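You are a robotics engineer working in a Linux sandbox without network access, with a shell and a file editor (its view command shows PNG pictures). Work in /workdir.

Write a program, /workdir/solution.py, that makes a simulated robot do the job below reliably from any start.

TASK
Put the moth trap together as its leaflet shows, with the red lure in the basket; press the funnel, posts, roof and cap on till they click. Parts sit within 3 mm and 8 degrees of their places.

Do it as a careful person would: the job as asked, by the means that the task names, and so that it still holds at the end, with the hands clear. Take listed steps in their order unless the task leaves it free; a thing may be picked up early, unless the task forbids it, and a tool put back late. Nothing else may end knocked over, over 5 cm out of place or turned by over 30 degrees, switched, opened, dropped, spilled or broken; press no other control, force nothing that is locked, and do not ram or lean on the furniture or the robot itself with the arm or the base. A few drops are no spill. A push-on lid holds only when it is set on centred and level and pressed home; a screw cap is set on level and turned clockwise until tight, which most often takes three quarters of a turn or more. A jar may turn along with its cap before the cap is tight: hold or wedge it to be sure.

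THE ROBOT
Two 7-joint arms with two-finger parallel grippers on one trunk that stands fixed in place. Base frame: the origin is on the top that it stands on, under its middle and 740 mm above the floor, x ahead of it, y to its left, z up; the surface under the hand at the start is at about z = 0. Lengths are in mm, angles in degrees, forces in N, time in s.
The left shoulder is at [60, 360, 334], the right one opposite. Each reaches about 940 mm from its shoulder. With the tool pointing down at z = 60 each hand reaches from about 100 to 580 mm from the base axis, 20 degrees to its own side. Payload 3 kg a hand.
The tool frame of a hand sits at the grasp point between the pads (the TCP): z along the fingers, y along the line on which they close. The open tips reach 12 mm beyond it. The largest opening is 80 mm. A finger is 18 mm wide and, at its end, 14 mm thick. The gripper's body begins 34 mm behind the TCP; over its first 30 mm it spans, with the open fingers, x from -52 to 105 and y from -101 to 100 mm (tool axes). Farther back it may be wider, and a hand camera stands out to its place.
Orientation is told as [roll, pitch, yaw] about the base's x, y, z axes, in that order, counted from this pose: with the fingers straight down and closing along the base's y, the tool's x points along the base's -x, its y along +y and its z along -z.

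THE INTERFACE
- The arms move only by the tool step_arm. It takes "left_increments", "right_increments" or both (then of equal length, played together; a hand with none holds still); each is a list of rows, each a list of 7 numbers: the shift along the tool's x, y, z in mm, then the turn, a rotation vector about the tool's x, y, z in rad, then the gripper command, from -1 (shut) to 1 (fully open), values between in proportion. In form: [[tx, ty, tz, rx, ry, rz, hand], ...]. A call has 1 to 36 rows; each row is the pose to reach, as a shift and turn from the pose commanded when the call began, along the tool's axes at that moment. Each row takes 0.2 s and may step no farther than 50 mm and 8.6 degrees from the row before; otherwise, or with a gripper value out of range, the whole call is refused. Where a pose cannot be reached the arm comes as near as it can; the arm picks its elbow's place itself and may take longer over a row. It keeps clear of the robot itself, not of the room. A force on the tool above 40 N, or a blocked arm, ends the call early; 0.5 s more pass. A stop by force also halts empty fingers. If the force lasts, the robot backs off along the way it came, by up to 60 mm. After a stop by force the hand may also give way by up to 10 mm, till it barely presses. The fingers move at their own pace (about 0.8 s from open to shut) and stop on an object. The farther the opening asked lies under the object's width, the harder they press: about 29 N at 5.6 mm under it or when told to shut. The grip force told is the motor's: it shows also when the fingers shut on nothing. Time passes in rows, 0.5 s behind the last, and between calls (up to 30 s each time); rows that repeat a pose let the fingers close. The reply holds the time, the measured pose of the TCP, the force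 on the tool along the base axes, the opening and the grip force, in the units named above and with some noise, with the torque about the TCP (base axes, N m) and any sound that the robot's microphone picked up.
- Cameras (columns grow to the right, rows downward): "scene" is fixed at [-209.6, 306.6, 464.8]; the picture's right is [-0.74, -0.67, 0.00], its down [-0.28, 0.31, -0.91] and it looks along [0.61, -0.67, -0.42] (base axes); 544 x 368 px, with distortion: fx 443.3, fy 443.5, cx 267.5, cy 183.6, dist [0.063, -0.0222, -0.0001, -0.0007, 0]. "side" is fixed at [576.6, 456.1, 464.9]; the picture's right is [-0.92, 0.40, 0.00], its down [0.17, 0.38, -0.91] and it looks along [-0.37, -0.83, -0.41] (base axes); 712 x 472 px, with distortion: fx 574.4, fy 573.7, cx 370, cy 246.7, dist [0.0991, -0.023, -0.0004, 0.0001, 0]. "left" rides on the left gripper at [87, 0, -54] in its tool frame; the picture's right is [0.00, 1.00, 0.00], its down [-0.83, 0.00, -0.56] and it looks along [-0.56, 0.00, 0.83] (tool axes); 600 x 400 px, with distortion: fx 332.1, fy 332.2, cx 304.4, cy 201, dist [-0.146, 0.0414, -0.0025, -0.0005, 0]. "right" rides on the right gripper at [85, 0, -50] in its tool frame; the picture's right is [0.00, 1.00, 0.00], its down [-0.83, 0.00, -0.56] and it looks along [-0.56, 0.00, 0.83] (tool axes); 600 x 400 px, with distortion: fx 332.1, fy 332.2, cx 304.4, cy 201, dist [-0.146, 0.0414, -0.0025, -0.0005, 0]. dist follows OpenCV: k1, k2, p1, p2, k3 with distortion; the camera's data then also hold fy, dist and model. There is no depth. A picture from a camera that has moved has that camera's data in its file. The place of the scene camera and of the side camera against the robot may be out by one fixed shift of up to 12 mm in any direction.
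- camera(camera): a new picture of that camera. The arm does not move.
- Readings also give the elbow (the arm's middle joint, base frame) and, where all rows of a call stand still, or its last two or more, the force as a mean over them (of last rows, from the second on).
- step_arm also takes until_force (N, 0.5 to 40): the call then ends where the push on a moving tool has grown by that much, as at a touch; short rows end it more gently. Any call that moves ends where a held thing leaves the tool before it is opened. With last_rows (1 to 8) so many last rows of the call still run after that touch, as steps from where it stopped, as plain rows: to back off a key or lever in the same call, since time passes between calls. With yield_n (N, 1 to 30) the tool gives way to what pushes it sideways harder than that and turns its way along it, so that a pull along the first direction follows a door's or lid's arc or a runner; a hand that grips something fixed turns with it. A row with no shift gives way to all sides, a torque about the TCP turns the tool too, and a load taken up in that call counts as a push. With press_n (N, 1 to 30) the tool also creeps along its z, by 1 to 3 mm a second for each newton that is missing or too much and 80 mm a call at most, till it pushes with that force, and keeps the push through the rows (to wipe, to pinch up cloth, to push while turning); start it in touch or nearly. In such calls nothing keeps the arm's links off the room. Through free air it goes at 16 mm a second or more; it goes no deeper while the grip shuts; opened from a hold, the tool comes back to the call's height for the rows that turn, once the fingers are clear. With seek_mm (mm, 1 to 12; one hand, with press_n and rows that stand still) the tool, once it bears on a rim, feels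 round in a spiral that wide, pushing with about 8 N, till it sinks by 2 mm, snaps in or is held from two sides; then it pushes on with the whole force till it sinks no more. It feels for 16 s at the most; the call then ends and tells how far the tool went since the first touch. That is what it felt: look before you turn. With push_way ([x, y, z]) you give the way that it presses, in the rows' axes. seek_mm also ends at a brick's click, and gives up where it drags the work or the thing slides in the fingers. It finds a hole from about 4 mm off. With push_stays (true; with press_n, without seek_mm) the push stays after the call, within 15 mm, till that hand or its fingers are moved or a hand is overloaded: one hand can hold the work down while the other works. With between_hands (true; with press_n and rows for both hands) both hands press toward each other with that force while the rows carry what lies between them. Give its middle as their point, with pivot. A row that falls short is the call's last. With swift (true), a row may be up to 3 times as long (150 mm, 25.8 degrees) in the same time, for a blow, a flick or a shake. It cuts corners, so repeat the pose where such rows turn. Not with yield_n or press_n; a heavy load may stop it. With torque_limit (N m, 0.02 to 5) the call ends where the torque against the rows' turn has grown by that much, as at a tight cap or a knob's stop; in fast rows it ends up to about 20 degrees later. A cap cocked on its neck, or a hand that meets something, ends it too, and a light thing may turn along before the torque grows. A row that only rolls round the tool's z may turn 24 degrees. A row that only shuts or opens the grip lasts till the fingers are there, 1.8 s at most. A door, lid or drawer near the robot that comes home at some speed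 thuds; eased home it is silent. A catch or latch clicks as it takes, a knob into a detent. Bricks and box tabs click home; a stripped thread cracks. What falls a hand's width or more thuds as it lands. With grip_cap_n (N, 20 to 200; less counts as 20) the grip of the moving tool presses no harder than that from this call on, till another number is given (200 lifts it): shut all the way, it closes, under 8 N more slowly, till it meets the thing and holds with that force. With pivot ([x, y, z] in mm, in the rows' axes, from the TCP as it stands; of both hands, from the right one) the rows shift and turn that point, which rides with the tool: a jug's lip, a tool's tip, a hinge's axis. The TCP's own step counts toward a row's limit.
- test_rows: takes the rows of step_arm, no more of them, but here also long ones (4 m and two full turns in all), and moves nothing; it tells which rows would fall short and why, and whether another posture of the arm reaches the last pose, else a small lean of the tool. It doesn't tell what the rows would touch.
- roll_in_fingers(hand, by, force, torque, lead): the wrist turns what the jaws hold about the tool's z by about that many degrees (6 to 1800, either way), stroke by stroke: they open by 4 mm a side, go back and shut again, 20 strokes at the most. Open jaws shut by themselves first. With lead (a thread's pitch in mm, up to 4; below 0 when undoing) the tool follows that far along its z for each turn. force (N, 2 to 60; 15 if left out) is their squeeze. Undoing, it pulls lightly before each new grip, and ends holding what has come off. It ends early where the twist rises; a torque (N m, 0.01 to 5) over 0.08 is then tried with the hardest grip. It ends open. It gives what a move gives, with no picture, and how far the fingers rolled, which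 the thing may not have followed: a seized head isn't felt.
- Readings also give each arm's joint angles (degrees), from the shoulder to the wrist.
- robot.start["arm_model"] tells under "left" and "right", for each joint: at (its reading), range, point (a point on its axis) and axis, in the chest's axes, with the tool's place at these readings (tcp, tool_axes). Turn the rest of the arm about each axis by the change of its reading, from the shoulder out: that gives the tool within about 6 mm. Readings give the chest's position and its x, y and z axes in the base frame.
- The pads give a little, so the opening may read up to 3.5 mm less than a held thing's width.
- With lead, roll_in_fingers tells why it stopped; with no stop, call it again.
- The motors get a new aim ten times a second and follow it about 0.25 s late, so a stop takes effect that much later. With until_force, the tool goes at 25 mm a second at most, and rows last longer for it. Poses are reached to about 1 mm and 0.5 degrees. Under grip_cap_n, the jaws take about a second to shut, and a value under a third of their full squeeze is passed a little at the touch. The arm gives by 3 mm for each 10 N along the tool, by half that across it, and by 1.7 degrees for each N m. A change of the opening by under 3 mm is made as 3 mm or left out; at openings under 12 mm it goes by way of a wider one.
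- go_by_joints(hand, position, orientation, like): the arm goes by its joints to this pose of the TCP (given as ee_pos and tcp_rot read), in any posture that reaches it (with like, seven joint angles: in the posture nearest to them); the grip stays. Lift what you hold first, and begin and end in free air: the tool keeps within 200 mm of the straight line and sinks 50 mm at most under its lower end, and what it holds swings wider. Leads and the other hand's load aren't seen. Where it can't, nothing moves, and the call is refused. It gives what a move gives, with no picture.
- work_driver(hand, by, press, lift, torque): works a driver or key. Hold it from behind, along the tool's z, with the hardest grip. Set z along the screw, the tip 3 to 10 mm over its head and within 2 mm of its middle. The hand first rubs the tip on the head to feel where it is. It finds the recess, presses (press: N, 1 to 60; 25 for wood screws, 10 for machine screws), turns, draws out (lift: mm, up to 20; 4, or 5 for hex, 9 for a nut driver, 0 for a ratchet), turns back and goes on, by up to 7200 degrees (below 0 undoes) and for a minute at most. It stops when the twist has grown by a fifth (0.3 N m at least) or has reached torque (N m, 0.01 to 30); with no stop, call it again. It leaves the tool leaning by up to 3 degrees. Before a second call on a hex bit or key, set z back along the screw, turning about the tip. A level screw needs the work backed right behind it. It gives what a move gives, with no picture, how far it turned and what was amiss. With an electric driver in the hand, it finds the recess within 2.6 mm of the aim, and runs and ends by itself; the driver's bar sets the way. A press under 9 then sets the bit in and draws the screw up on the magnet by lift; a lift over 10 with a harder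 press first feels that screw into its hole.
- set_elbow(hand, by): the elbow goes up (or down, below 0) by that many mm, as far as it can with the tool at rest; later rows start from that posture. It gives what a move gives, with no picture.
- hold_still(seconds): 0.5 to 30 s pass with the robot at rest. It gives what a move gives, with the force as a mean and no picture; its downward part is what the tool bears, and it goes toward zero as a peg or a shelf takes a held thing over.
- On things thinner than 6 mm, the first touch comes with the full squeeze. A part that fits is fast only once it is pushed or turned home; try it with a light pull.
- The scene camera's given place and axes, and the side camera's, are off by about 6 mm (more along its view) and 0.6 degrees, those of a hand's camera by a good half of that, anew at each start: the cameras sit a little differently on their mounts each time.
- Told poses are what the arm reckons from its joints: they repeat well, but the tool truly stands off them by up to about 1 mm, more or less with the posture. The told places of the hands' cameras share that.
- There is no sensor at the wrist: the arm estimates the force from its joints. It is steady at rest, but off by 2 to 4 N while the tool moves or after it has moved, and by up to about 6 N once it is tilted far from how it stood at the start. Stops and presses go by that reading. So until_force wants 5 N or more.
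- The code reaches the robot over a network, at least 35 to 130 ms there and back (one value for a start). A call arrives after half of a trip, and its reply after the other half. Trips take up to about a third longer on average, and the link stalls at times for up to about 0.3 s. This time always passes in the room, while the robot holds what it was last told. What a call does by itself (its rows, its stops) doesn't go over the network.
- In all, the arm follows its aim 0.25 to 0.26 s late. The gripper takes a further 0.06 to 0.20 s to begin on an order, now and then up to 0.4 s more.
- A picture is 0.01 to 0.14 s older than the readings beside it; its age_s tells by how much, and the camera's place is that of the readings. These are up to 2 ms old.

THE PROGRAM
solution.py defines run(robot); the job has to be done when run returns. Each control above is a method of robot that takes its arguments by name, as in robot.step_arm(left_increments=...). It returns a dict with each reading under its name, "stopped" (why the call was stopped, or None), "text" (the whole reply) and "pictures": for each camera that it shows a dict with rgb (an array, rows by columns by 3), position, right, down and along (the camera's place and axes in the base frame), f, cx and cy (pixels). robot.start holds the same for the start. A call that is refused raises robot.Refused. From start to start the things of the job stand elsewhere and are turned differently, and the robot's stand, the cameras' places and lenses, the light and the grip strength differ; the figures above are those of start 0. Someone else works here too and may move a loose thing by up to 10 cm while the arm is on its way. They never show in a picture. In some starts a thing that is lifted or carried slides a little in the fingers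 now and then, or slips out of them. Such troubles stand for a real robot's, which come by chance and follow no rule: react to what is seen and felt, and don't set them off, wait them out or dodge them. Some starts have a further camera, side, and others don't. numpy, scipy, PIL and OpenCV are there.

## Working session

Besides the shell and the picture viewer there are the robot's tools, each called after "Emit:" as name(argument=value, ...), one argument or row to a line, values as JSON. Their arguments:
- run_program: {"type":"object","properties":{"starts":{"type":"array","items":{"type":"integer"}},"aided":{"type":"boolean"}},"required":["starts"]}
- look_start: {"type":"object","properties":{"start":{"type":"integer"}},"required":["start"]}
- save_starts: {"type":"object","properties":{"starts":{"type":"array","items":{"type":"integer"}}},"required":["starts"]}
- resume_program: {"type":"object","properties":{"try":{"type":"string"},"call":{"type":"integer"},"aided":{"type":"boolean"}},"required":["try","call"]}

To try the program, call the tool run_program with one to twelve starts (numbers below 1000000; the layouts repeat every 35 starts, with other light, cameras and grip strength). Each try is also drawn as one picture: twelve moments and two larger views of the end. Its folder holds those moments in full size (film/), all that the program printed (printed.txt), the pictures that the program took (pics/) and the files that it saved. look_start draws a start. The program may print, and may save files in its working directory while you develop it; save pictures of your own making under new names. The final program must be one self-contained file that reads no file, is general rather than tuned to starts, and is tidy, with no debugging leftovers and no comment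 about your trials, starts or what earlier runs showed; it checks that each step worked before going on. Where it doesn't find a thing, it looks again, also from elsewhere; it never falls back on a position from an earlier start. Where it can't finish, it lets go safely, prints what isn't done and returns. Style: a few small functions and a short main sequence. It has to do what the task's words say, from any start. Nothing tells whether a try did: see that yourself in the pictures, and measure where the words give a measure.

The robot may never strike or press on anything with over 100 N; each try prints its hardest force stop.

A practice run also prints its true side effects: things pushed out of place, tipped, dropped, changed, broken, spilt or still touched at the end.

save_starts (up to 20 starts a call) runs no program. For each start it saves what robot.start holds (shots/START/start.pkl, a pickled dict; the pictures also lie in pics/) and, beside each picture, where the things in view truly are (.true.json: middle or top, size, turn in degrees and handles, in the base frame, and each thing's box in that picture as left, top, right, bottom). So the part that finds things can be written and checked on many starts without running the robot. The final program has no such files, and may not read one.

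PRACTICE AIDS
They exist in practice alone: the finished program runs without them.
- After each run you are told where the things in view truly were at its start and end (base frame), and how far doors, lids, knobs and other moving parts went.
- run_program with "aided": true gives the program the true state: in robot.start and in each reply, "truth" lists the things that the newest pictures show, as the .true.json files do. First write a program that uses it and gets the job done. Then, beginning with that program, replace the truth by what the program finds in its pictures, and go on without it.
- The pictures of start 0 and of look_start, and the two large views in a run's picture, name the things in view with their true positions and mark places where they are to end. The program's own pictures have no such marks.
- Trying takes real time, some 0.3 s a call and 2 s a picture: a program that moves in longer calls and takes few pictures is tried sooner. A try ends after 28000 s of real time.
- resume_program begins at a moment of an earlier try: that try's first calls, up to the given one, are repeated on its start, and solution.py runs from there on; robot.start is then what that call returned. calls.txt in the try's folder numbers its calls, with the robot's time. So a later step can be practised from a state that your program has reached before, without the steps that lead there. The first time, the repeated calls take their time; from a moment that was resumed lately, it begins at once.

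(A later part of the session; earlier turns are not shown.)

View /workdir/v/sc1.png

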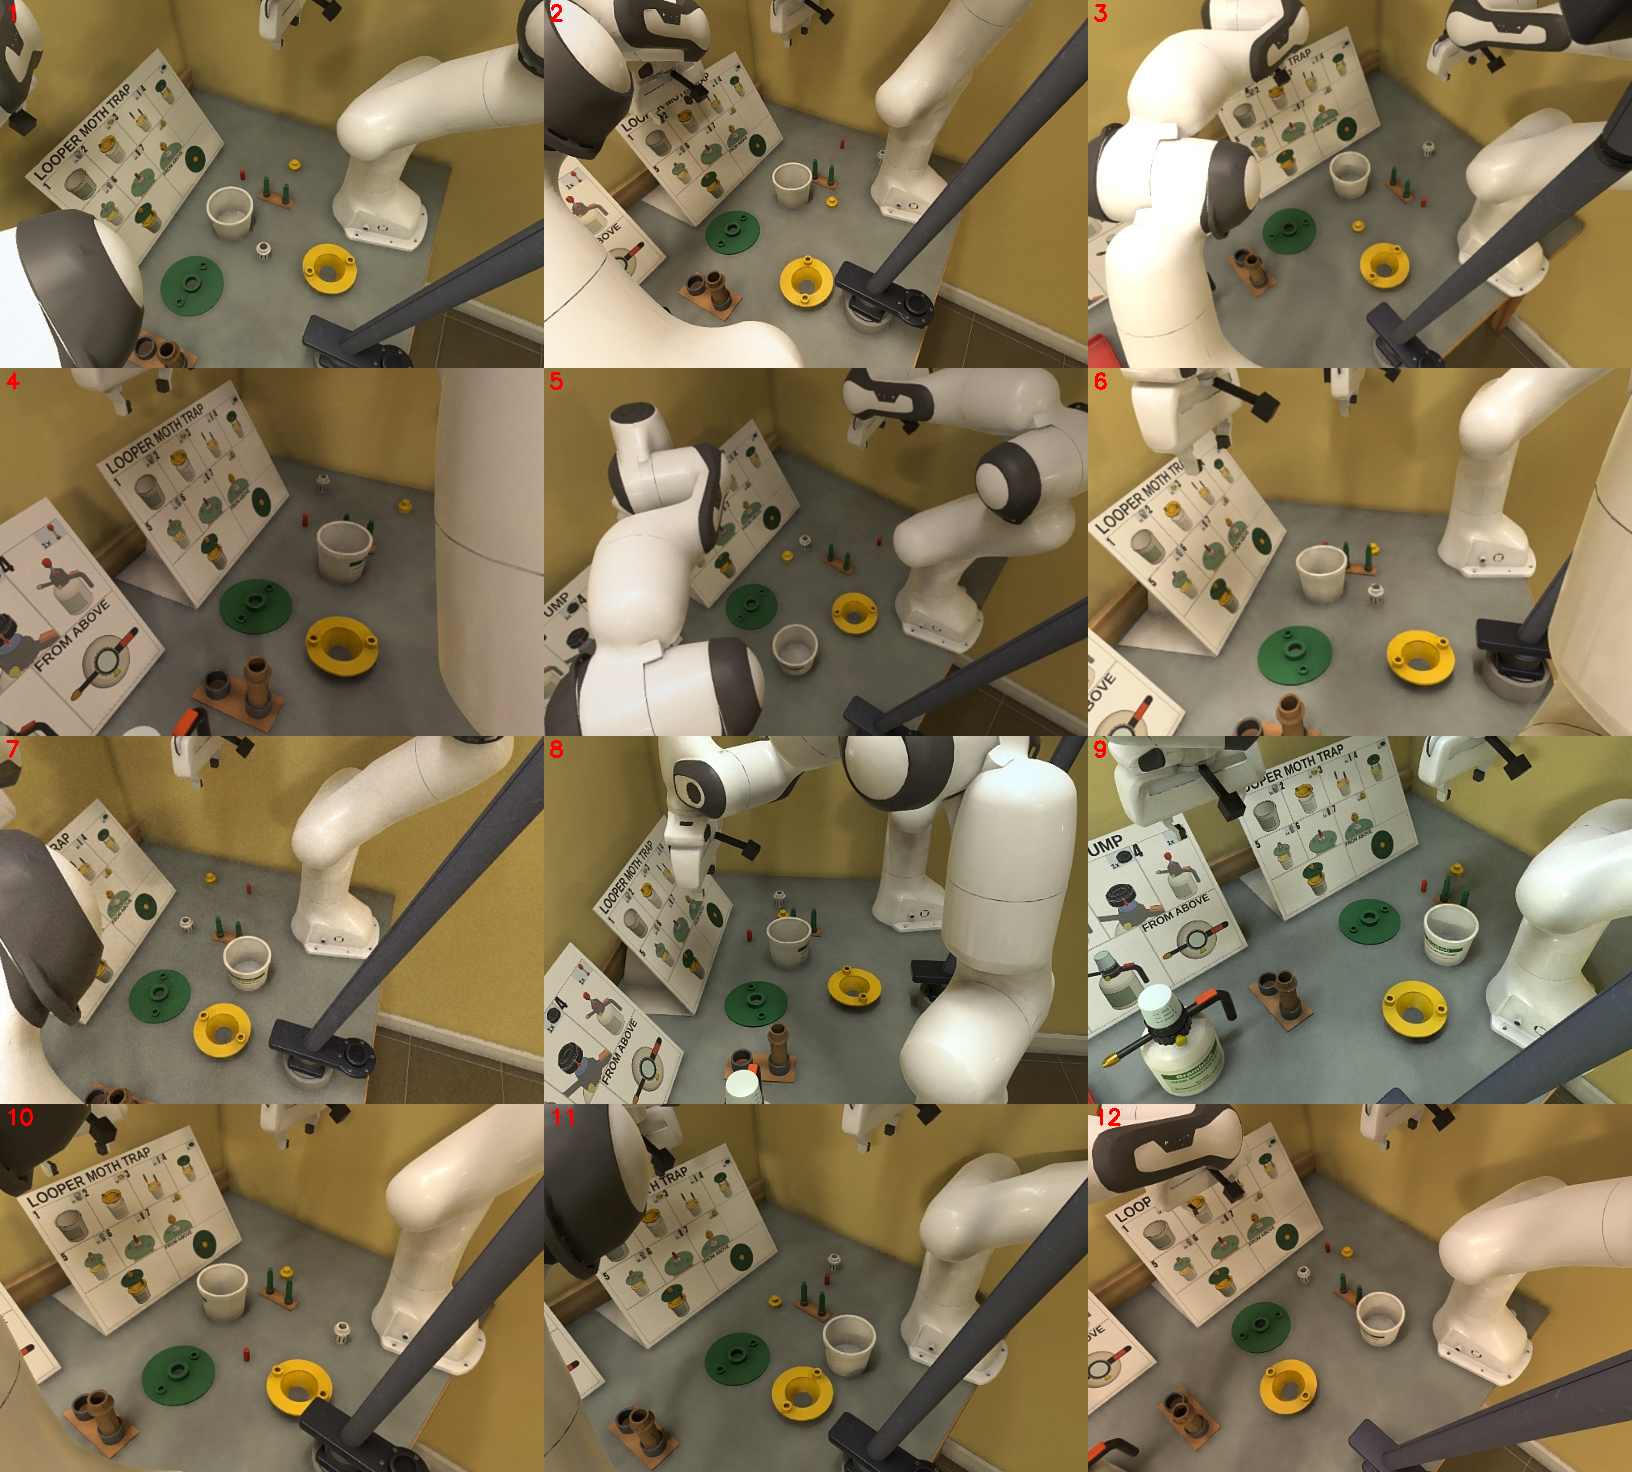

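```bash
cd /workdir; mkdir -p dev; cat > dev/base.py <<'EOF'
import numpy as np, cv2, pickle
from scipy.spatial.transform import Rotation as Rot
R0 = np.diag([-1.0, 1.0, -1.0])
def rot(roll=0, pitch=0, yaw=0):
    return Rot.from_euler('xyz', [roll, pitch, yaw], degrees=True).as_matrix() @ R0
class Arm:
    def __init__(s, robot, side):
        s.robot, s.side = robot, side
        s.last = robot.start
        s.p = np.array(robot.start[side+'_ee_pos'], float)
        s.R = rot(*robot.start[side+'_tcp_rot'])
        s.g = 1.0
    def rows(s, p, R, g, step=40, turn=8, n=None):
        d = s.R.T @ (np.array(p, float) - s.p)
        w = Rot.from_matrix(s.R.T @ R).as_rotvec()
        n = n or max(1, int(np.ceil(max(np.linalg.norm(d)/step, np.degrees(np.linalg.norm(w))/turn))))
        return [[*map(float, d*k/n), *map(float, w*k/n), float(g)] for k in range(1, n+1)]
    def move(s, p=None, R=None, g=None, step=40, turn=8, hold=0, **kw):
        p = s.p if p is None else np.array(p, float); R = s.R if R is None else R
        g = s.g if g is None else g
        rows = s.rows(p, R, g, step, turn); rows += [rows[-1]]*hold
        r = s.robot.step_arm(**{s.side+'_increments': rows}, **kw)
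        s.last = r; s.g = g
        if r['stopped']:
            print('STOP', r['stopped'])
            s.p = np.array(r[s.side+'_ee_pos'], float); s.R = rot(*r[s.side+'_tcp_rot'])
        else:
            s.p, s.R = p, R
        return r
    def show(s, tag=''):
        r = s.last
        print(tag, *[np.round(r[s.side+'_'+k],1) for k in ('ee_pos','tcp_rot','contact_force','opening','grip_force','joint angles')], 'cmd', s.p.round(1))
EOF
cat dev/base.py > solution.py; cat >> solution.py <<'EOF'
def run(robot):
    R = Arm(robot,'right'); L = Arm(robot,'left')
    pics = []
    def snap(a):
        r = robot.camera(camera=a.side); pics.append(r['pictures'][a.side]); a.show(len(pics))
        return r
    r = L.move([450,200,400], rot()); print(r['text']); print(r.keys(), r['pictures'].keys())
    R.move([400,-300,330], rot(0,-20,0)); r=snap(R); print(r['text'])
    R.move([500,-300,230], rot(0,-20,0)); snap(R)
    R.move([500,-100,230], rot(0,-20,0)); snap(R)
    R.move([470,-100,140], rot(0,-20,0)); snap(R)
    R.move([470,-300,140], rot(0,-20,0)); snap(R)
    R.move([400,-300,200], rot(0,0,0))
    R.move([340,-250,300], rot(0,30,0)); snap(R)
    R.move([340,-80,300], rot(0,30,0)); snap(R)
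    R.move([265,-11,90], rot(0,0,0)); snap(R)
    R.move([427,-47,70], rot(0,0,0)); snap(R)
    R.move([350,-177,170], rot(0,0,0))
    R.move([350,-177,90], rot(0,0,-90)); snap(R)
    R.move([350,-177,170], rot(0,0,-90))
    R.move([241,-199,170], rot(0,0,0))
    R.move([241,-199,130], rot(0,0,0)); snap(R)
    R.move([314,-300,130], rot(0,0,0)); 
    R.move([314,-300,100], rot(0,0,0)); snap(R)
    R.move([464,-365,100], rot(0,0,0)); 
    R.move([464,-365,50], rot(0,0,0)); snap(R)
    R.move([400,-365,250], rot(0,0,0));
    pickle.dump(pics, open('pics.pkl','wb'))
EOF
```

```text
(no output)
```

Emit:
run_program(
  starts=[0],
  aided=true,
)

```text
start 0: the program ran to its end; ended at 39 s after 34 calls; force stops 0; side effects: none; picture: runs/003_start0/film.png
truly, at the start (base frame, mm): trap bucket middle [241.0, -199.0, 43.0], turned 17.0 degrees; lure basket middle [350.0, -177.0, 22.0], turned 113.0 degrees; red lure middle [376.0, -252.0, 16.0], turned -115.0 degrees; trap funnel middle [265.0, -11.0, 22.0], turned 19.0 degrees; roof post middle [288.0, -300.0, 39.0], turned -90.0 degrees; roof post middle [340.0, -300.0, 39.0], turned -90.0 degrees; trap roof middle [427.0, -47.0, 9.0], turned -94.0 degrees; basket cap middle [464.0, -365.0, 13.0], turned 59.0 degrees; leaflet middle [615.0, -200.0, 133.0], turned -90.0 degrees; cracked barrel middle [329.0, 135.0, 58.0], turned -90.0 degrees
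truly, at the end (base frame, mm): trap bucket middle [241.0, -199.0, 43.0], turned 17.0 degrees; lure basket middle [350.0, -177.0, 22.0], turned 113.0 degrees; red lure middle [376.0, -252.0, 16.0], turned -115.0 degrees; trap funnel middle [265.0, -11.0, 22.0], turned 19.0 degrees; roof post middle [288.0, -300.0, 39.0], turned -90.0 degrees; roof post middle [340.0, -300.0, 39.0], turned -90.0 degrees; trap roof middle [427.0, -47.0, 9.0], turned -94.0 degrees; basket cap middle [464.0, -365.0, 13.0], turned 59.0 degrees; cracked barrel middle [329.0, 135.0, 58.0], turned -90.0 degrees; leaflet middle [613.0, 320.0, 133.0], turned -90.0 degrees; leaflet middle [615.0, -200.0, 133.0], turned -90.0 degrees
 0.1
right_joint angles: [1.9, -43.7, -24.9, 163.8, -20.1, 58.6, -6.0]
right_elbow: [-103.0, -400.0, 614.0]
left joints allow a turn about the tool's z of: [290.0, -100.0]
chest position: [-0.1, -0.1, 334.0]
chest axes: [[1.0, 0.0, 0.0], [0.0, 1.0, 0.0], [0.0, 0.0, 1.0]]
dict_keys(['stopped', 'text', 'clock', 'left_ee_pos', 'left_tcp_rot', 'left_contact_force', 'left_wrist_torque', 'left_opening', 'left_grip_force', 'left_joint angles', 'left_elbow', 'right_ee_pos', 'right_tcp_rot', 'right_contact_force', 'right_wrist_torque', 'right_opening', 'right_grip_force', 'right_joint angles', 'right_elbow', "left joints allow a turn about the tool's z of", 'chest position', 'chest axes', 'truth', 'pictures']) dict_keys([])
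1 [ 399.9 -299.4  329.6] [ -0.4 -20.    0. ] [-0.2 -1.1  0. ] 80.0 0.1 [ 14.3 -49.   -3.1 167.   -9.9  42.7  18.1] cmd [ 400. -300.  330.]
taken
2 [ 500.5 -300.3  229.8] [ -0.2 -19.9   0.2] [ 0.2  0.6 -0.6] 80.0 0.0 [ 11.4 -14.2  -4.9 158.6 -12.6  16.1  17.9] cmd [ 500. -300.  230.]
3 [500.2 -99.8 230. ] [ -0.2 -20.1   0.2] [ 0.2 -0.4  0. ] 80.0 0.1 [ 14.3  -3.   16.5 144.1 -24.4  23.4  52. ] cmd [ 500. -100.  230.]
4 [ 470.7 -100.1  139.5] [ -0.1 -20.2   0.1] [-0.7  0.1 -0.2] 80.0 0.1 [ 15.1   7.8  13.2 146.1 -54.   13.8  79.2] cmd [ 470. -100.  140.]
5 [ 470.8 -299.5  140.2] [ -0.1 -20.1   0.2] [ 0.6 -0.2 -0.7] 80.0 0.0 [ -0.9   0.   -0.8 160.3 -53.7  -0.7  51.9] cmd [ 470. -300.  140.]
6 [ 339.9 -249.5  299.8] [ 0.2 29.8 -0.1] [-0.6  0.8 -0.7] 80.0 0.0 [ 23.1 -23.1  -6.6 145.3   6.4  86.2  15.8] cmd [ 340. -250.  300.]
7 [340.6 -79.4 299.7] [-0.3 29.8 -0.2] [-0.6 -1.6 -0.9] 80.0 0.0 [ 31.7  -9.3   4.9 132.6  17.9  82.1  29.9] cmd [340. -80. 300.]
8 [265.8 -11.   90.2] [-0.1  0.1 -0.3] [ 0.7 -0.6  0.3] 80.0 0.0 [ 41.2   7.4  16.8 154.9  -6.9  18.2  64.7] cmd [265. -11.  90.]
9 [427.8 -48.   69.5] [ 0.   0.1 -0.1] [-0.2  1.4 -1.2] 80.0 0.1 [ 32.1  19.1   7.2 140.1  -6.5  21.1  45.1] cmd [427. -47.  70.]
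10 [ 350.5 -177.1   89.7] [  0.    0.1 -90.3] [ 0.1 -0.6  0.8] 80.0 0.1 [-49.2 -39.5  98.1 159.3  73.5  41.1  73.1] cmd [ 350. -177.   90.]
11 [ 252.7 -194.6  160.2] [-0.4  0.5 -7.8] [ 1.4  0.1 -0.5] 80.0 0.0 [-16.4 -98.6  82.9 173.7  83.5  99.8  -2.4] cmd [ 241. -199.  130.]
12 [ 266.5 -210.9  141.4] [-0.9  0.9 -7.8] [ 0.2 -0.1  0. ] 80.0 0.1 [-20.9 -98.6  88.1 173.6  88.1  99.6  -6.8] cmd [ 314. -300.  100.]
13 [ 299.  -232.3   91.1] [-0.9  0.9 -7.6] [ 1.4 -0.3  1.2] 80.0 0.1 [-32.9 -85.7  97.9 170.3  96.   85.  -15.6] cmd [ 464. -365.   50.]
```

```bash
cd /workdir; ls runs/003_start0 runs/003_start0/pics; cat runs/003_start0/calls.txt | cut -c1-200 | tail -14; python3 -c "
import cv2,numpy as np,pickle
P=pickle.load(open('runs/003_start0/pics.pkl','rb'))
ims=[cv2.resize(p['rgb'][::-1,::-1,::-1],None,fx=1.5,fy=1.5,interpolation=cv2.INTER_CUBIC) for p in P]
cv2.imwrite('v/a.png',np.vstack([np.hstack([ims[2],ims[1]]),np.hstack([ims[3],ims[4]])]))
cv2.imwrite('v/b.png',np.vstack([np.hstack([ims[6],ims[5]]),np.hstack([ims[7],ims[8]]),np.hstack([ims[9],ims[11]])]))
"
```

```text
runs/003_start0:
calls.txt
film
film.png
pics
pics.pkl
printed.txt
solution.py

runs/003_start0/pics:
000_left.json
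000_left.png
000_right.json
000_right.png
000_scene.json
000_scene.png
000_side.json
000_side.png
003_right.json
003_right.png
006_right.json
006_right.png
008_right.json
008_right.png
010_right.json
010_right.png
013_right.json
013_right.png
016_right.json
016_right.png
019_right.json
019_right.png
021_right.json
021_right.png
023_right.json
023_right.png
027_right.json
027_right.png
032_right.json
032_right.png
036_right.json
036_right.png
039_right.json
039_right.png
21 23.4 s step_arm
22 27.9 s step_arm
23 28.0 s camera
24 29.0 s step_arm
25 32.1 s step_arm
26 33.0 s step_arm
27 33.1 s camera
28 33.9 s step_arm
29 34.7 s step_arm
30 34.8 s camera
31 35.8 s step_arm
32 36.8 s step_arm
33 36.8 s camera
34 38.6 s step_arm
```

View /workdir/v/a.png

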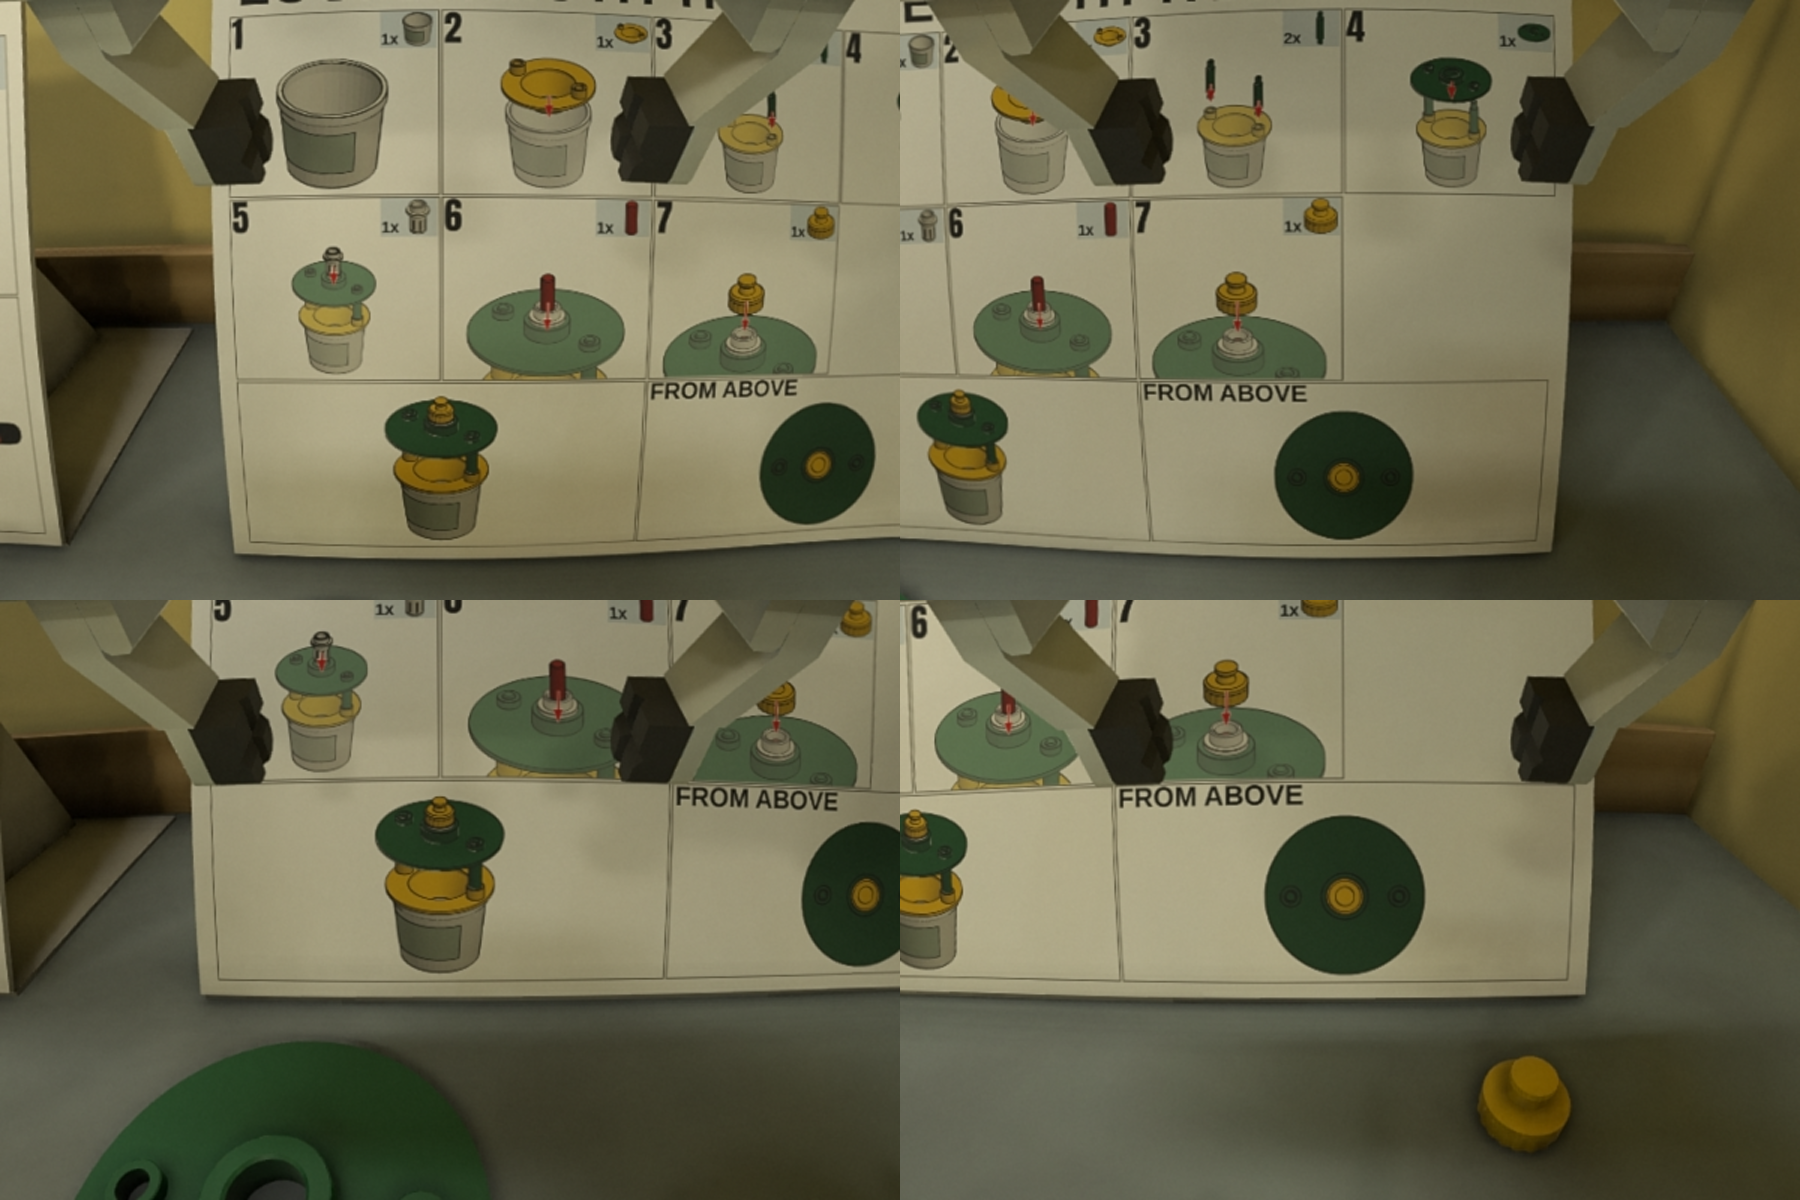

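View /workdir/v/b.png

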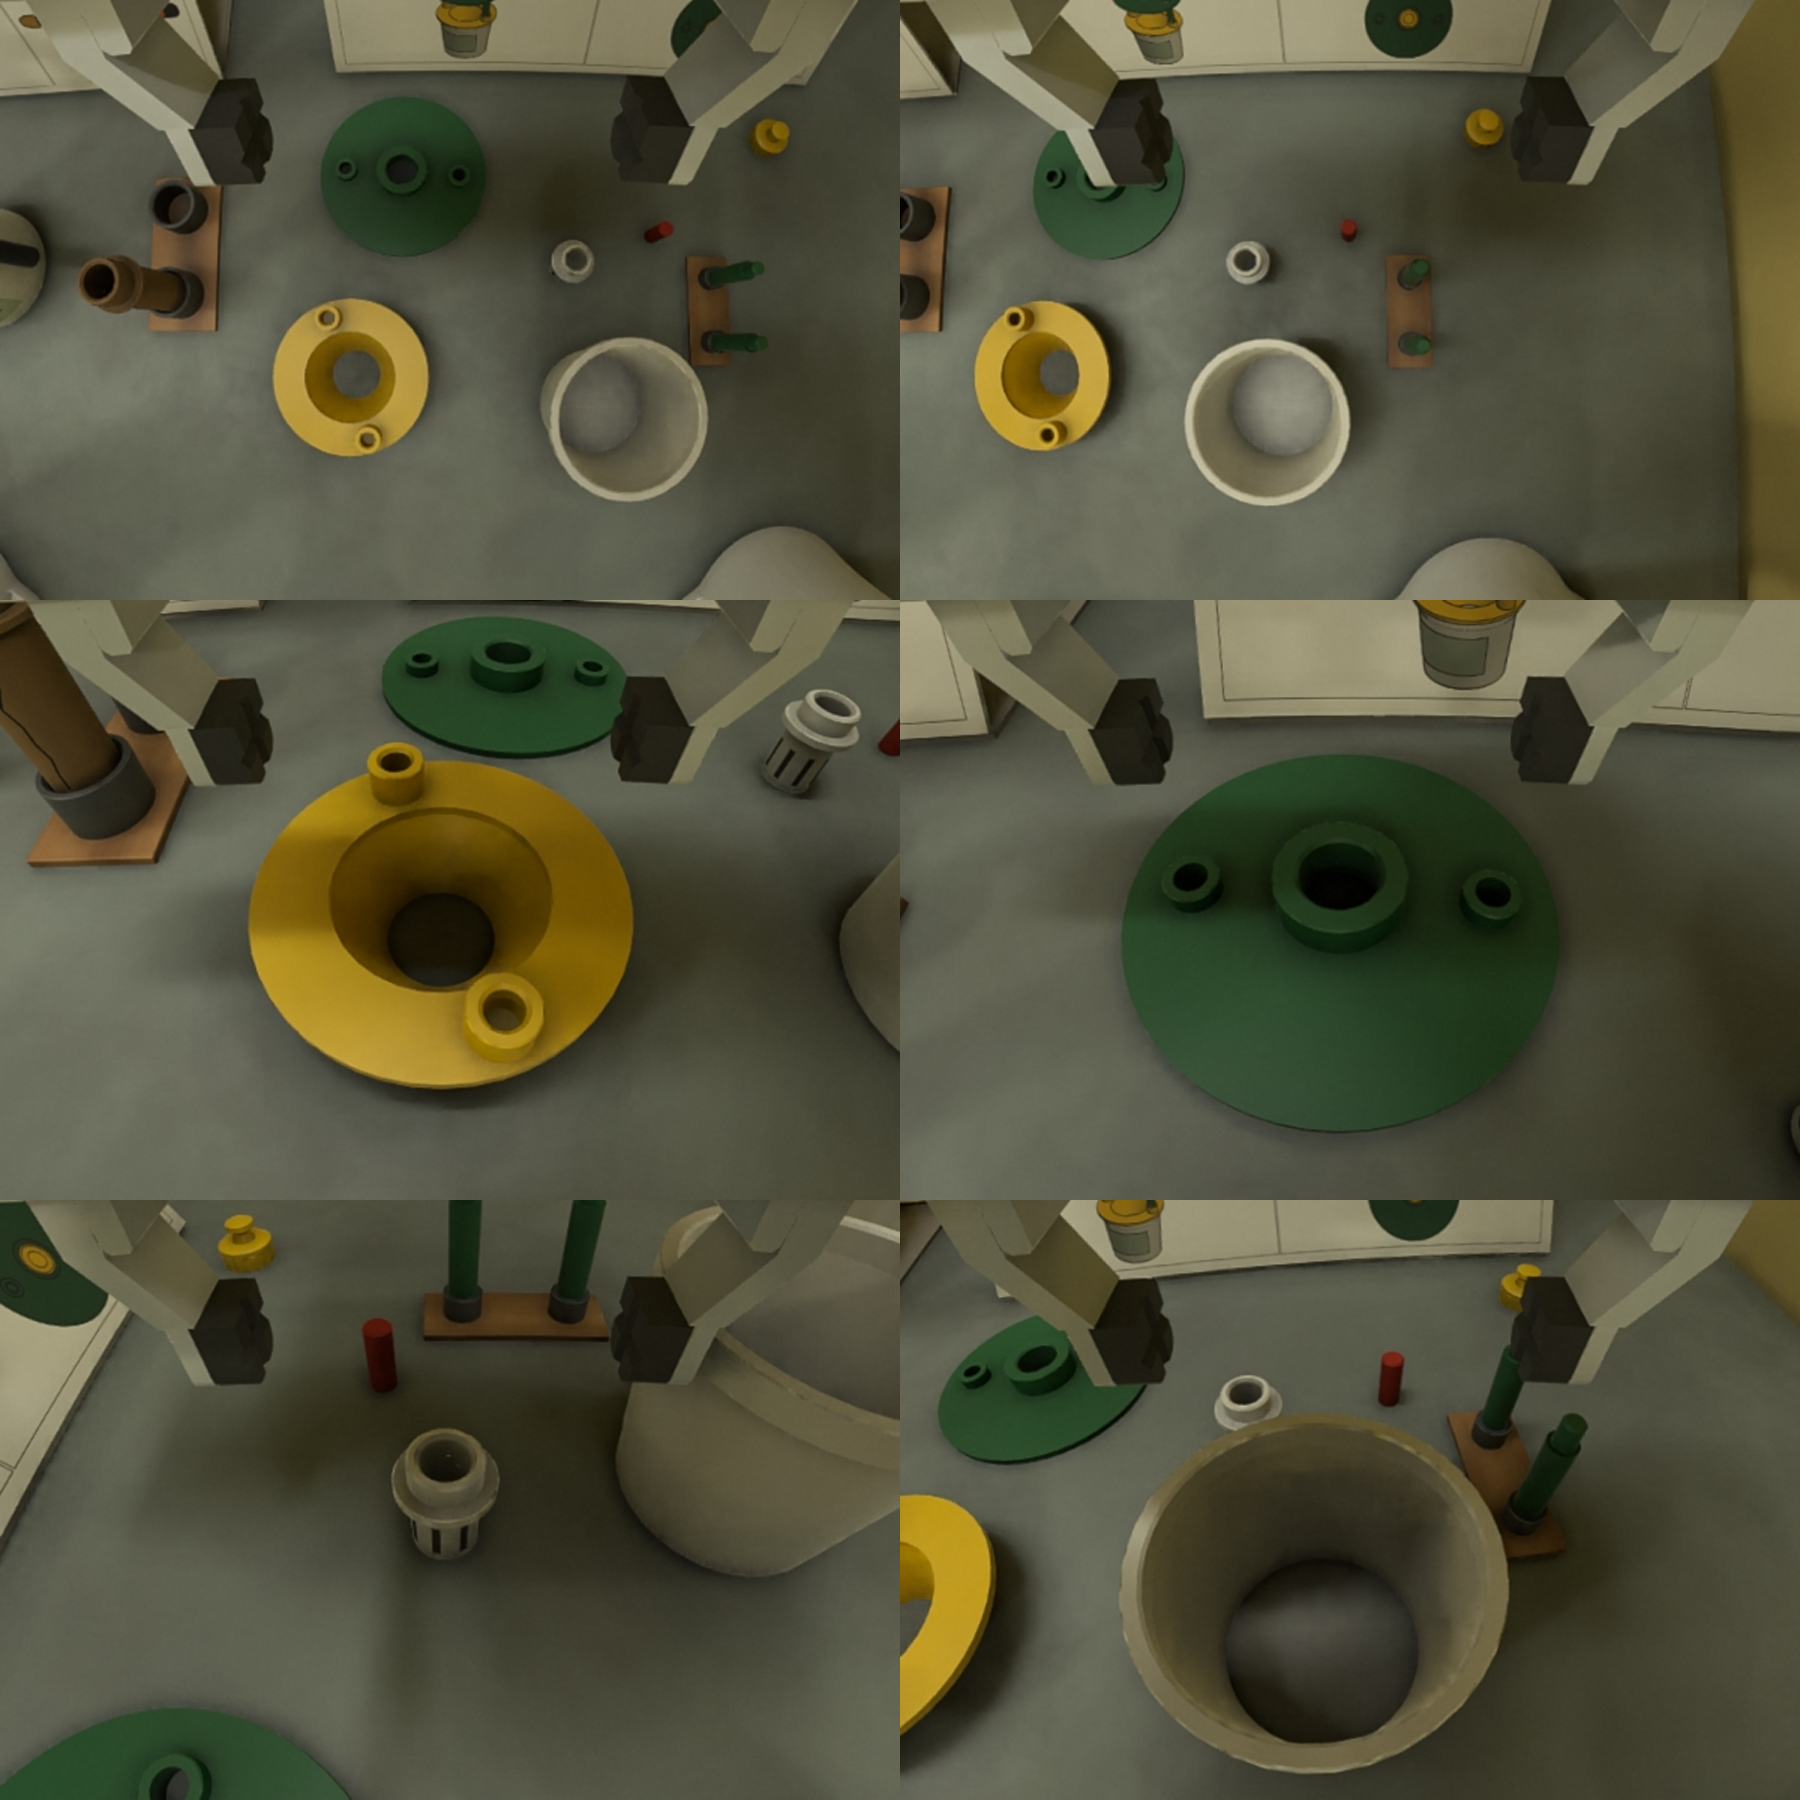

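View /workdir/runs/003_start0/film.png

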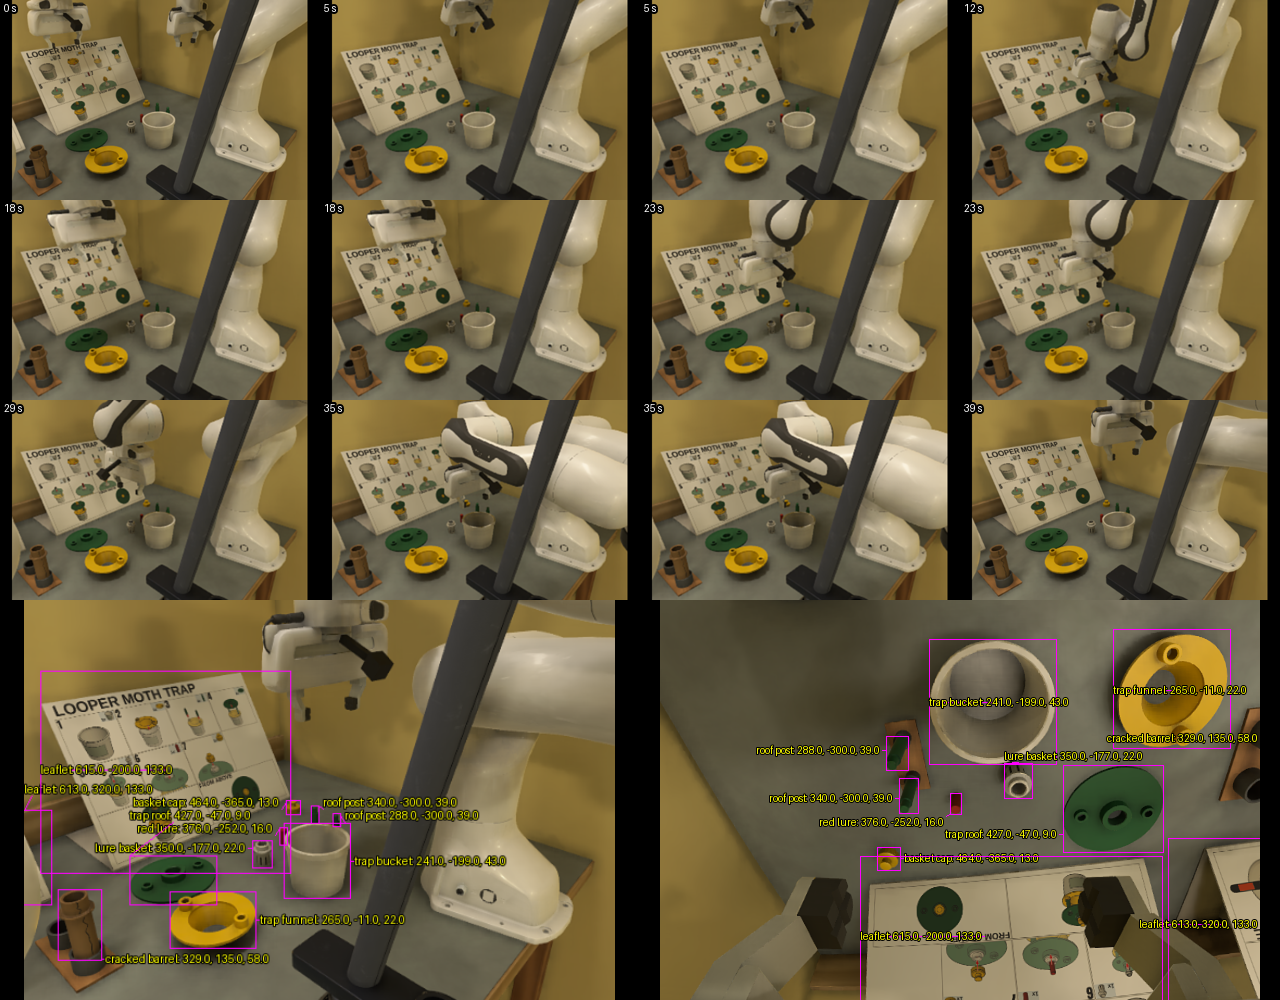

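```bash
cd /workdir; ls runs/003_start0/film; cat > dev/kin0.py <<'EOF'
import numpy as np, pickle
from scipy.spatial.transform import Rotation as Rot
for s in (0,1,9):
  d=pickle.load(open(f'shots/{s}/start.pkl','rb'))
  for side in ('left','right'):
    m=d['arm_model'][side]
    P=np.array(m['point']);A=np.array(m['axis']);A/=np.linalg.norm(A,axis=1)[:,None];t=np.array(m['tcp']);T=np.array(m['tool_axes']).T
    for i in range(6,-1,-1):
        R=Rot.from_rotvec(A[i]*np.radians(-m['at'][i])).as_matrix()
        P[i+1:]=(P[i+1:]-P[i])@R.T+P[i];A[i+1:]=A[i+1:]@R.T;t=R@(t-P[i])+P[i];T=R@T
    print(s,side,P.round(1).tolist(),A.round(3).tolist(),t.round(1),T.round(3).tolist())
EOF
python3 dev/kin0.py
```

```text
00_0s.png
01_5s.png
02_5s.png
03_12s.png
04_18s.png
05_18s.png
06_23s.png
07_23s.png
08_29s.png
09_35s.png
10_35s.png
11_39s.png
0 left [[60.0, 360.0, 0.0], [60.0, 360.0, 0.0], [60.0, 360.0, 316.0], [142.5, 360.0, 316.0], [60.0, 360.1, 700.0], [60.0, 360.1, 700.0], [-28.0, 360.0, 806.9]] [[0.0, 0.0, -1.0], [-0.0, 1.0, 0.0], [-0.0, -0.0, -1.0], [-0.0, 1.0, -0.0], [0.0, 0.0, -1.0], [-0.0, 1.0, -0.0], [-0.0, -0.0, -1.0]] [-28.  360.  906.9] [[1.0, -0.0, 0.0], [0.0, 1.0, 0.0], [-0.0, -0.0, 1.0]]
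0 right [[60.0, -360.0, 0.0], [60.0, -360.0, 0.0], [60.0, -360.0, 316.0], [142.5, -359.9, 316.0], [59.9, -359.9, 700.0], [59.9, -359.9, 700.0], [-28.1, -359.9, 807.0]] [[0.0, 0.0, 1.0], [-0.0, 1.0, 0.0], [-0.0, 0.0, 1.0], [0.0, 1.0, -0.0], [-0.0, 0.0, 1.0], [0.0, 1.0, -0.0], [-0.0, 0.0, 1.0]] [ -28.1 -359.9  907. ] [[1.0, 0.0, -0.0], [-0.0, 1.0, 0.0], [0.0, -0.0, 1.0]]
1 left [[60.0, 360.0, 0.0], [60.0, 360.0, 0.0], [59.9, 360.0, 316.0], [142.5, 360.0, 316.1], [60.0, 360.1, 700.1], [60.0, 360.1, 700.1], [-28.0, 360.0, 807.1]] [[0.0, 0.0, -1.0], [0.0, 1.0, 0.0], [-0.0, 0.0, -1.0], [0.0, 1.0, 0.0], [0.0, -0.0, -1.0], [0.0, 1.0, 0.0], [0.0, 0.0, -1.0]] [-28.1 360.  907.1] [[1.0, 0.0, -0.0], [-0.0, 1.0, -0.0], [0.0, 0.0, 1.0]]
1 right [[60.0, -360.0, 0.0], [60.0, -360.0, 0.0], [60.0, -360.0, 316.1], [142.6, -360.0, 316.0], [60.1, -359.9, 700.1], [60.1, -359.9, 700.1], [-27.8, -360.0, 807.1]] [[0.0, 0.0, 1.0], [-0.0, 1.0, 0.0], [0.0, 0.0, 1.0], [-0.0, 1.0, -0.0], [0.0, 0.0, 1.0], [-0.0, 1.0, -0.0], [0.0, 0.0, 1.0]] [ -27.9 -360.   907.1] [[1.0, -0.0, 0.0], [0.0, 1.0, 0.0], [-0.0, -0.0, 1.0]]
9 left [[60.0, 360.0, 0.0], [60.0, 360.0, 0.0], [60.0, 360.0, 316.1], [142.5, 360.0, 316.0], [59.9, 360.0, 700.0], [59.9, 360.0, 700.0], [-28.2, 360.0, 806.9]] [[0.0, 0.0, -1.0], [-0.0, 1.0, 0.0], [0.0, 0.0, -1.0], [-0.0, 1.0, -0.0], [0.0, -0.0, -1.0], [-0.0, 1.0, -0.0], [0.0, 0.0, -1.0]] [-28.2 360.  906.9] [[1.0, -0.0, -0.0], [0.0, 1.0, -0.0], [0.0, 0.0, 1.0]]
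9 right [[60.0, -360.0, 0.0], [60.0, -360.0, 0.0], [60.0, -360.0, 316.0], [142.6, -360.0, 316.0], [60.1, -360.0, 700.0], [60.1, -360.0, 700.0], [-27.9, -360.0, 807.0]] [[0.0, 0.0, 1.0], [0.0, 1.0, 0.0], [0.0, 0.0, 1.0], [-0.0, 1.0, -0.0], [0.0, 0.0, 1.0], [-0.0, 1.0, -0.0], [0.0, 0.0, 1.0]] [ -27.8 -360.   907. ] [[1.0, -0.0, 0.0], [0.0, 1.0, 0.0], [-0.0, -0.0, 1.0]]
```

```bash
cd /workdir; cat > dev/kin.py <<'EOF'
SHOULDER = np.array([60.0, -360.0, 334.0])
LIM = np.array([[-164.0, 164.0], [-99.0, 99.0], [-164.0, 164.0], [6.0, 174.0], [-164.0, 164.0], [-33.0, 179.0], [-209.0, 119.0]])
UPPER, FORE, HAND = np.array([82.5, 0, 316]), np.array([-82.5, 0, 384]), np.array([-88.0, 0, 207])
def Rz(a):
    a = np.radians(a); c, s, o = np.cos(a), np.sin(a), np.zeros_like(a)
    return np.moveaxis(np.array([[c, -s, o], [s, c, o], [o, o, o+1]]), (0, 1), (-2, -1))
def Ry(a):
    a = np.radians(a); c, s, o = np.cos(a), np.sin(a), np.zeros_like(a)
    return np.moveaxis(np.array([[c, o, s], [o, o+1, o], [-s, o, c]]), (0, 1), (-2, -1))
def fk(q):
    q = np.moveaxis(np.asarray(q, float), -1, 0)
    R3 = Rz(q[0]) @ Ry(q[1]) @ Rz(q[2]); E = SHOULDER + R3 @ UPPER
    R4 = R3 @ Ry(q[3]); W = E + R4 @ FORE
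    R6 = R4 @ Rz(q[4]) @ Ry(q[5])
    return W + R6 @ HAND, R6 @ Rz(q[6]), E, W
def ik(p, R, step=2.0):
    q7 = np.tile(np.arange(LIM[6,0], LIM[6,1], step), 2); flip = np.arange(len(q7)) >= len(q7)//2
    R6 = R @ Rz(-q7); d = p - R6 @ HAND - SHOULDER
    l1, l2 = np.linalg.norm(UPPER), np.linalg.norm(FORE)
    with np.errstate(invalid='ignore'):
        q4 = np.degrees(np.arccos(((d*d).sum(1) - l1*l1 - l2*l2)/(2*l1*l2)) + np.arctan2(82.5,316) + np.arctan2(82.5,384))
        u = Ry(-q4) @ UPPER + FORE; v = np.einsum('nji,nj->ni', R6, d)
        q5 = np.degrees(np.arcsin(-v[:,1]/u[:,0]))
    q5 = np.where(flip, (360-q5) % 360 - 180, q5)
    q6 = np.degrees(np.arctan2(np.cos(np.radians(q5))*u[:,0], u[:,2]) - np.arctan2(v[:,0], v[:,2])); q6 = (q6+90) % 360 - 90
    R3 = R6 @ Ry(-q6) @ Rz(-q5) @ Ry(-q4)
    out = []
    for s in (1, -1):
        q1 = np.degrees(np.arctan2(s*R3[:,1,2], s*R3[:,0,2])); q2 = s*np.degrees(np.arccos(np.clip(R3[:,2,2],-1,1))); q3 = np.degrees(np.arctan2(s*R3[:,2,1], -s*R3[:,2,0]))
        out.append(np.stack([q1,q2,q3,q4,q5,q6,q7],1))
    q = np.concatenate(out)
    return q[((q > LIM[:,0]) & (q < LIM[:,1])).all(1)]
def margin(q): return np.minimum(q-LIM[:,0], LIM[:,1]-q).min(-1)
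EOF
cat > dev/t1.py <<'EOF'
exec(open('dev/base.py').read()); exec(open('dev/kin.py').read())
np.set_printoptions(suppress=True,precision=1,linewidth=150)
print(fk([14.3,-49,-3.1,167,-9.9,42.7,18.1])[0], fk([-16.4,-98.6,82.9,173.7,83.5,99.8,-2.4])[0])
q=ik(np.array([350,-177,90.]),rot(0,0,-90)); print(len(q), np.abs(fk(q)[0]-[350,-177,90]).max(), np.abs(fk(q)[1]-rot(0,0,-90)).max())
for z in (20,80,130,200):
  for r in (130,160,200,240,280,320):
    s=f'z{z} r{r}: '
    for yaw in (0,90,180,-90):
        q=ik(np.array([60+r,-360,z]),rot(0,0,yaw),1)
        q=q[np.abs(q[:,0])<100] if len(q) else q
        s+= ' | %-32s'%(str(q[margin(q).argmax()].round().astype(int).tolist()).replace(' ','') if len(q) else '-')
    print(s)
EOF
python3 dev/t1.py
```

```text
[ 400.3 -299.2  330.1] [ 252.6 -194.6  160. ]
125 5.684341886080801e-13 1.5002083103632804e-15
z20 r130:  | [22,15,-8,170,160,6,-145]        | [-22,15,8,170,-160,6,55]         | [-22,15,8,170,-160,6,-35]        | [-22,15,8,170,-160,6,-125]      
z20 r160:  | [17,16,-4,166,156,2,-142]        | [-17,16,4,166,-156,2,52]         | [-17,16,4,166,-156,2,-38]        | [-17,16,4,166,-156,2,-128]      
z20 r200:  | [9,18,3,160,149,-2,-137]         | [-9,18,-3,160,-149,-2,47]        | [-9,18,-3,160,-149,-2,-43]       | [-9,18,-3,160,-149,-2,-133]     
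z20 r240:  | [0,21,11,154,144,-7,-133]        | [0,21,-11,154,-144,-7,43]        | [0,21,-11,154,-144,-7,-47]       | [0,21,-11,154,-144,-7,-137]     
z20 r280:  | [-8,25,18,147,142,-12,-135]      | [8,25,-18,147,-142,-12,45]       | [-8,25,18,147,142,-12,45]        | [8,25,-18,147,-142,-12,-135]    
z20 r320:  | [69,30,-49,157,86,22,-61]        | [69,30,-49,157,86,22,-151]       | [-69,30,49,157,-86,22,-119]      | [69,30,-49,157,86,22,29]        
z80 r130:  | [-61,-4,51,173,-163,-10,-207]    | [-61,-4,51,173,-163,-10,63]      | [-61,-4,51,173,-163,-10,-27]     | [-61,-4,51,173,-163,-10,-117]   
z80 r160:  | [-69,4,80,169,158,-12,-148]      | [69,4,-80,169,-158,-12,58]       | [69,4,-80,169,-158,-12,-32]      | [69,4,-80,169,-158,-12,-122]    
z80 r200:  | [-45,8,55,162,152,-15,-143]      | [45,8,-55,162,-152,-15,53]       | [45,8,-55,162,-152,-15,-37]      | [45,8,-55,162,-152,-15,-127]    
z80 r240:  | [-38,13,47,155,148,-18,-141]     | [38,13,-47,155,-148,-18,51]      | [38,13,-47,155,-148,-18,-39]     | [38,13,-47,155,-148,-18,-129]   
z80 r280:  | [-30,17,37,148,152,-21,-147]     | [30,17,-37,148,-152,-21,57]      | [30,17,-37,148,-152,-21,-33]     | [30,17,-37,148,-152,-21,-123]   
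z80 r320:  | [-76,-57,98,162,87,57,-54]       | [-76,-57,98,162,87,57,-144]      | [76,-57,-98,162,-87,57,-126]     | [-76,-57,98,162,87,57,36]       
z130 r130:  | [-31,-17,21,174,-164,-23,-205]   | [-31,-17,21,174,-164,-23,65]     | [-31,-17,21,174,-164,-23,-25]    | [-31,-17,21,174,-164,-23,-115]  
z130 r160:  | [46,-14,-36,169,159,-24,-150]    | [-46,-14,36,169,-159,-24,60]     | [-46,-14,36,169,-159,-24,-30]    | [-46,-14,36,169,-159,-24,-120]  
z130 r200:  | [69,-11,-60,162,156,-25,-149]    | [-69,-11,60,162,-156,-25,59]     | [-69,-11,60,162,-156,-25,-31]    | [-69,-11,60,162,-156,-25,-121]  
z130 r240:  | [-82,10,90,155,157,-27,-152]     | [82,10,-90,155,-157,-27,62]      | [82,10,-90,155,-157,-27,-28]     | [82,10,-90,155,-157,-27,-118]   
z130 r280:  | [54,11,-61,147,-159,-29,-204]    | [-54,11,61,147,159,-29,114]      | [-54,11,61,147,159,-29,24]       | [54,11,-61,147,-159,-29,-114]   
z130 r320:  | [-69,-76,88,163,84,78,-52]       | [-69,-76,88,163,84,78,-142]      | [69,-76,-88,163,-84,78,-128]     | [-69,-76,88,163,84,78,38]       
z200 r130:  | -                                | -                                | -                                | -                               
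z200 r160:  | -                                | -                                | -                                | -                               
z200 r200:  | -                                | -                                | -                                | -                               
z200 r240:  | -                                | -                                | -                                | -                               
z200 r280:  | [-62,-89,72,168,73,93,-51]       | [-62,-89,72,168,73,93,-141]      | [62,-89,-72,168,-73,93,-129]     | [-62,-89,72,168,73,93,39]       
z200 r320:  | [-70,-87,75,161,74,92,-52]       | [70,-87,-75,161,-74,92,-38]      | [70,-87,-75,161,-74,92,-128]     | [-70,-87,75,161,74,92,38]       
```

```bash
cd /workdir; cat >> dev/base.py <<'EOF'
    def joints(s, p, R, like):
        rpy = Rot.from_matrix(R @ R0.T).as_euler('xyz', degrees=True)
        try:
            r = s.robot.go_by_joints(hand=s.side, position=[float(x) for x in p], orientation=[float(x) for x in rpy], like=[float(x) for x in like])
        except s.robot.Refused as e:
            print('REFUSED', np.round(p), rpy.round(), np.round(like), e); return None
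        s.last = r; s.p = np.array(p, float); s.R = R
        if r['stopped']: print('STOP', r['stopped'])
        return r
    @property
    def q(s): return np.array(s.last[s.side+'_joint angles'])
def extra(r):
    return [l for l in r['text'].split('\n') if not l.startswith(('left','right_ee','right_tcp','right_con','right_wrist','right_open','right_grip','right_joint','right_elbow','right joints','chest','truth'))]
def pick_q(p,R,like):
    q = ik(np.array(p,float),R,1)
    return q[np.abs(q-like).sum(1).argmin()]
np.set_printoptions(suppress=True,precision=1,linewidth=170)
EOF
cat dev/base.py dev/kin.py > solution.py; cat >> solution.py <<'EOF'
def run(robot):
    R = Arm(robot,'right'); L = Arm(robot,'left')
    pics = []
    def snap(a, cam=None):
        cam = cam or a.side
        r = robot.camera(camera=cam); pics.append(r['pictures'][cam])
        return r
    def J(p, Rm, like):
        q = pick_q(p,Rm,np.array(like)); r = R.joints(p,Rm,q)
        if r: R.show('J'); print('   want', q, extra(r))
    def M(p, Rm=None, **k):
        r = R.move(p,Rm,**k); R.show('M'); print('   ',extra(r))
    L.move([520,300,450], rot()); L.move([380,450,450], rot(0,0,0)); L.show('L')
    J([330,-80,380], rot(0,30,45), [45,0,0,130,0,80,0]); snap(R)
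    J([250,100,380], rot(0,30,60), [60,0,0,130,0,80,0]); snap(R)
    J([380,-400,380], rot(0,30,0), [0,0,0,130,0,80,0]); snap(R)
    J([400,-330,200], rot(0,0,0), [0,0,0,160,0,20,0]); snap(R)
    J([340,-320,125], rot(0,0,0), [10,15,0,150,150,-20,-140]); snap(R); snap(R,'side'); snap(R,'scene')
    M([237,-313,120]); snap(R); snap(R,'side')
    M([220,-380,120]); M([220,-380,60]); M([190,-380,60]); snap(R,'side')
    M([190,-380,25]); M([220,-380,60])
    M([220,-380,60], rot(0,0,-60)); M([220,-380,120]); snap(R,'side')
    M([300,-380,120]);M([340,-380,120]);M([400,-380,130]);M([400,-380,200]); snap(R,'side')
    pickle.dump(pics, open('pics.pkl','wb'))
EOF
```

```text
(no output)
```

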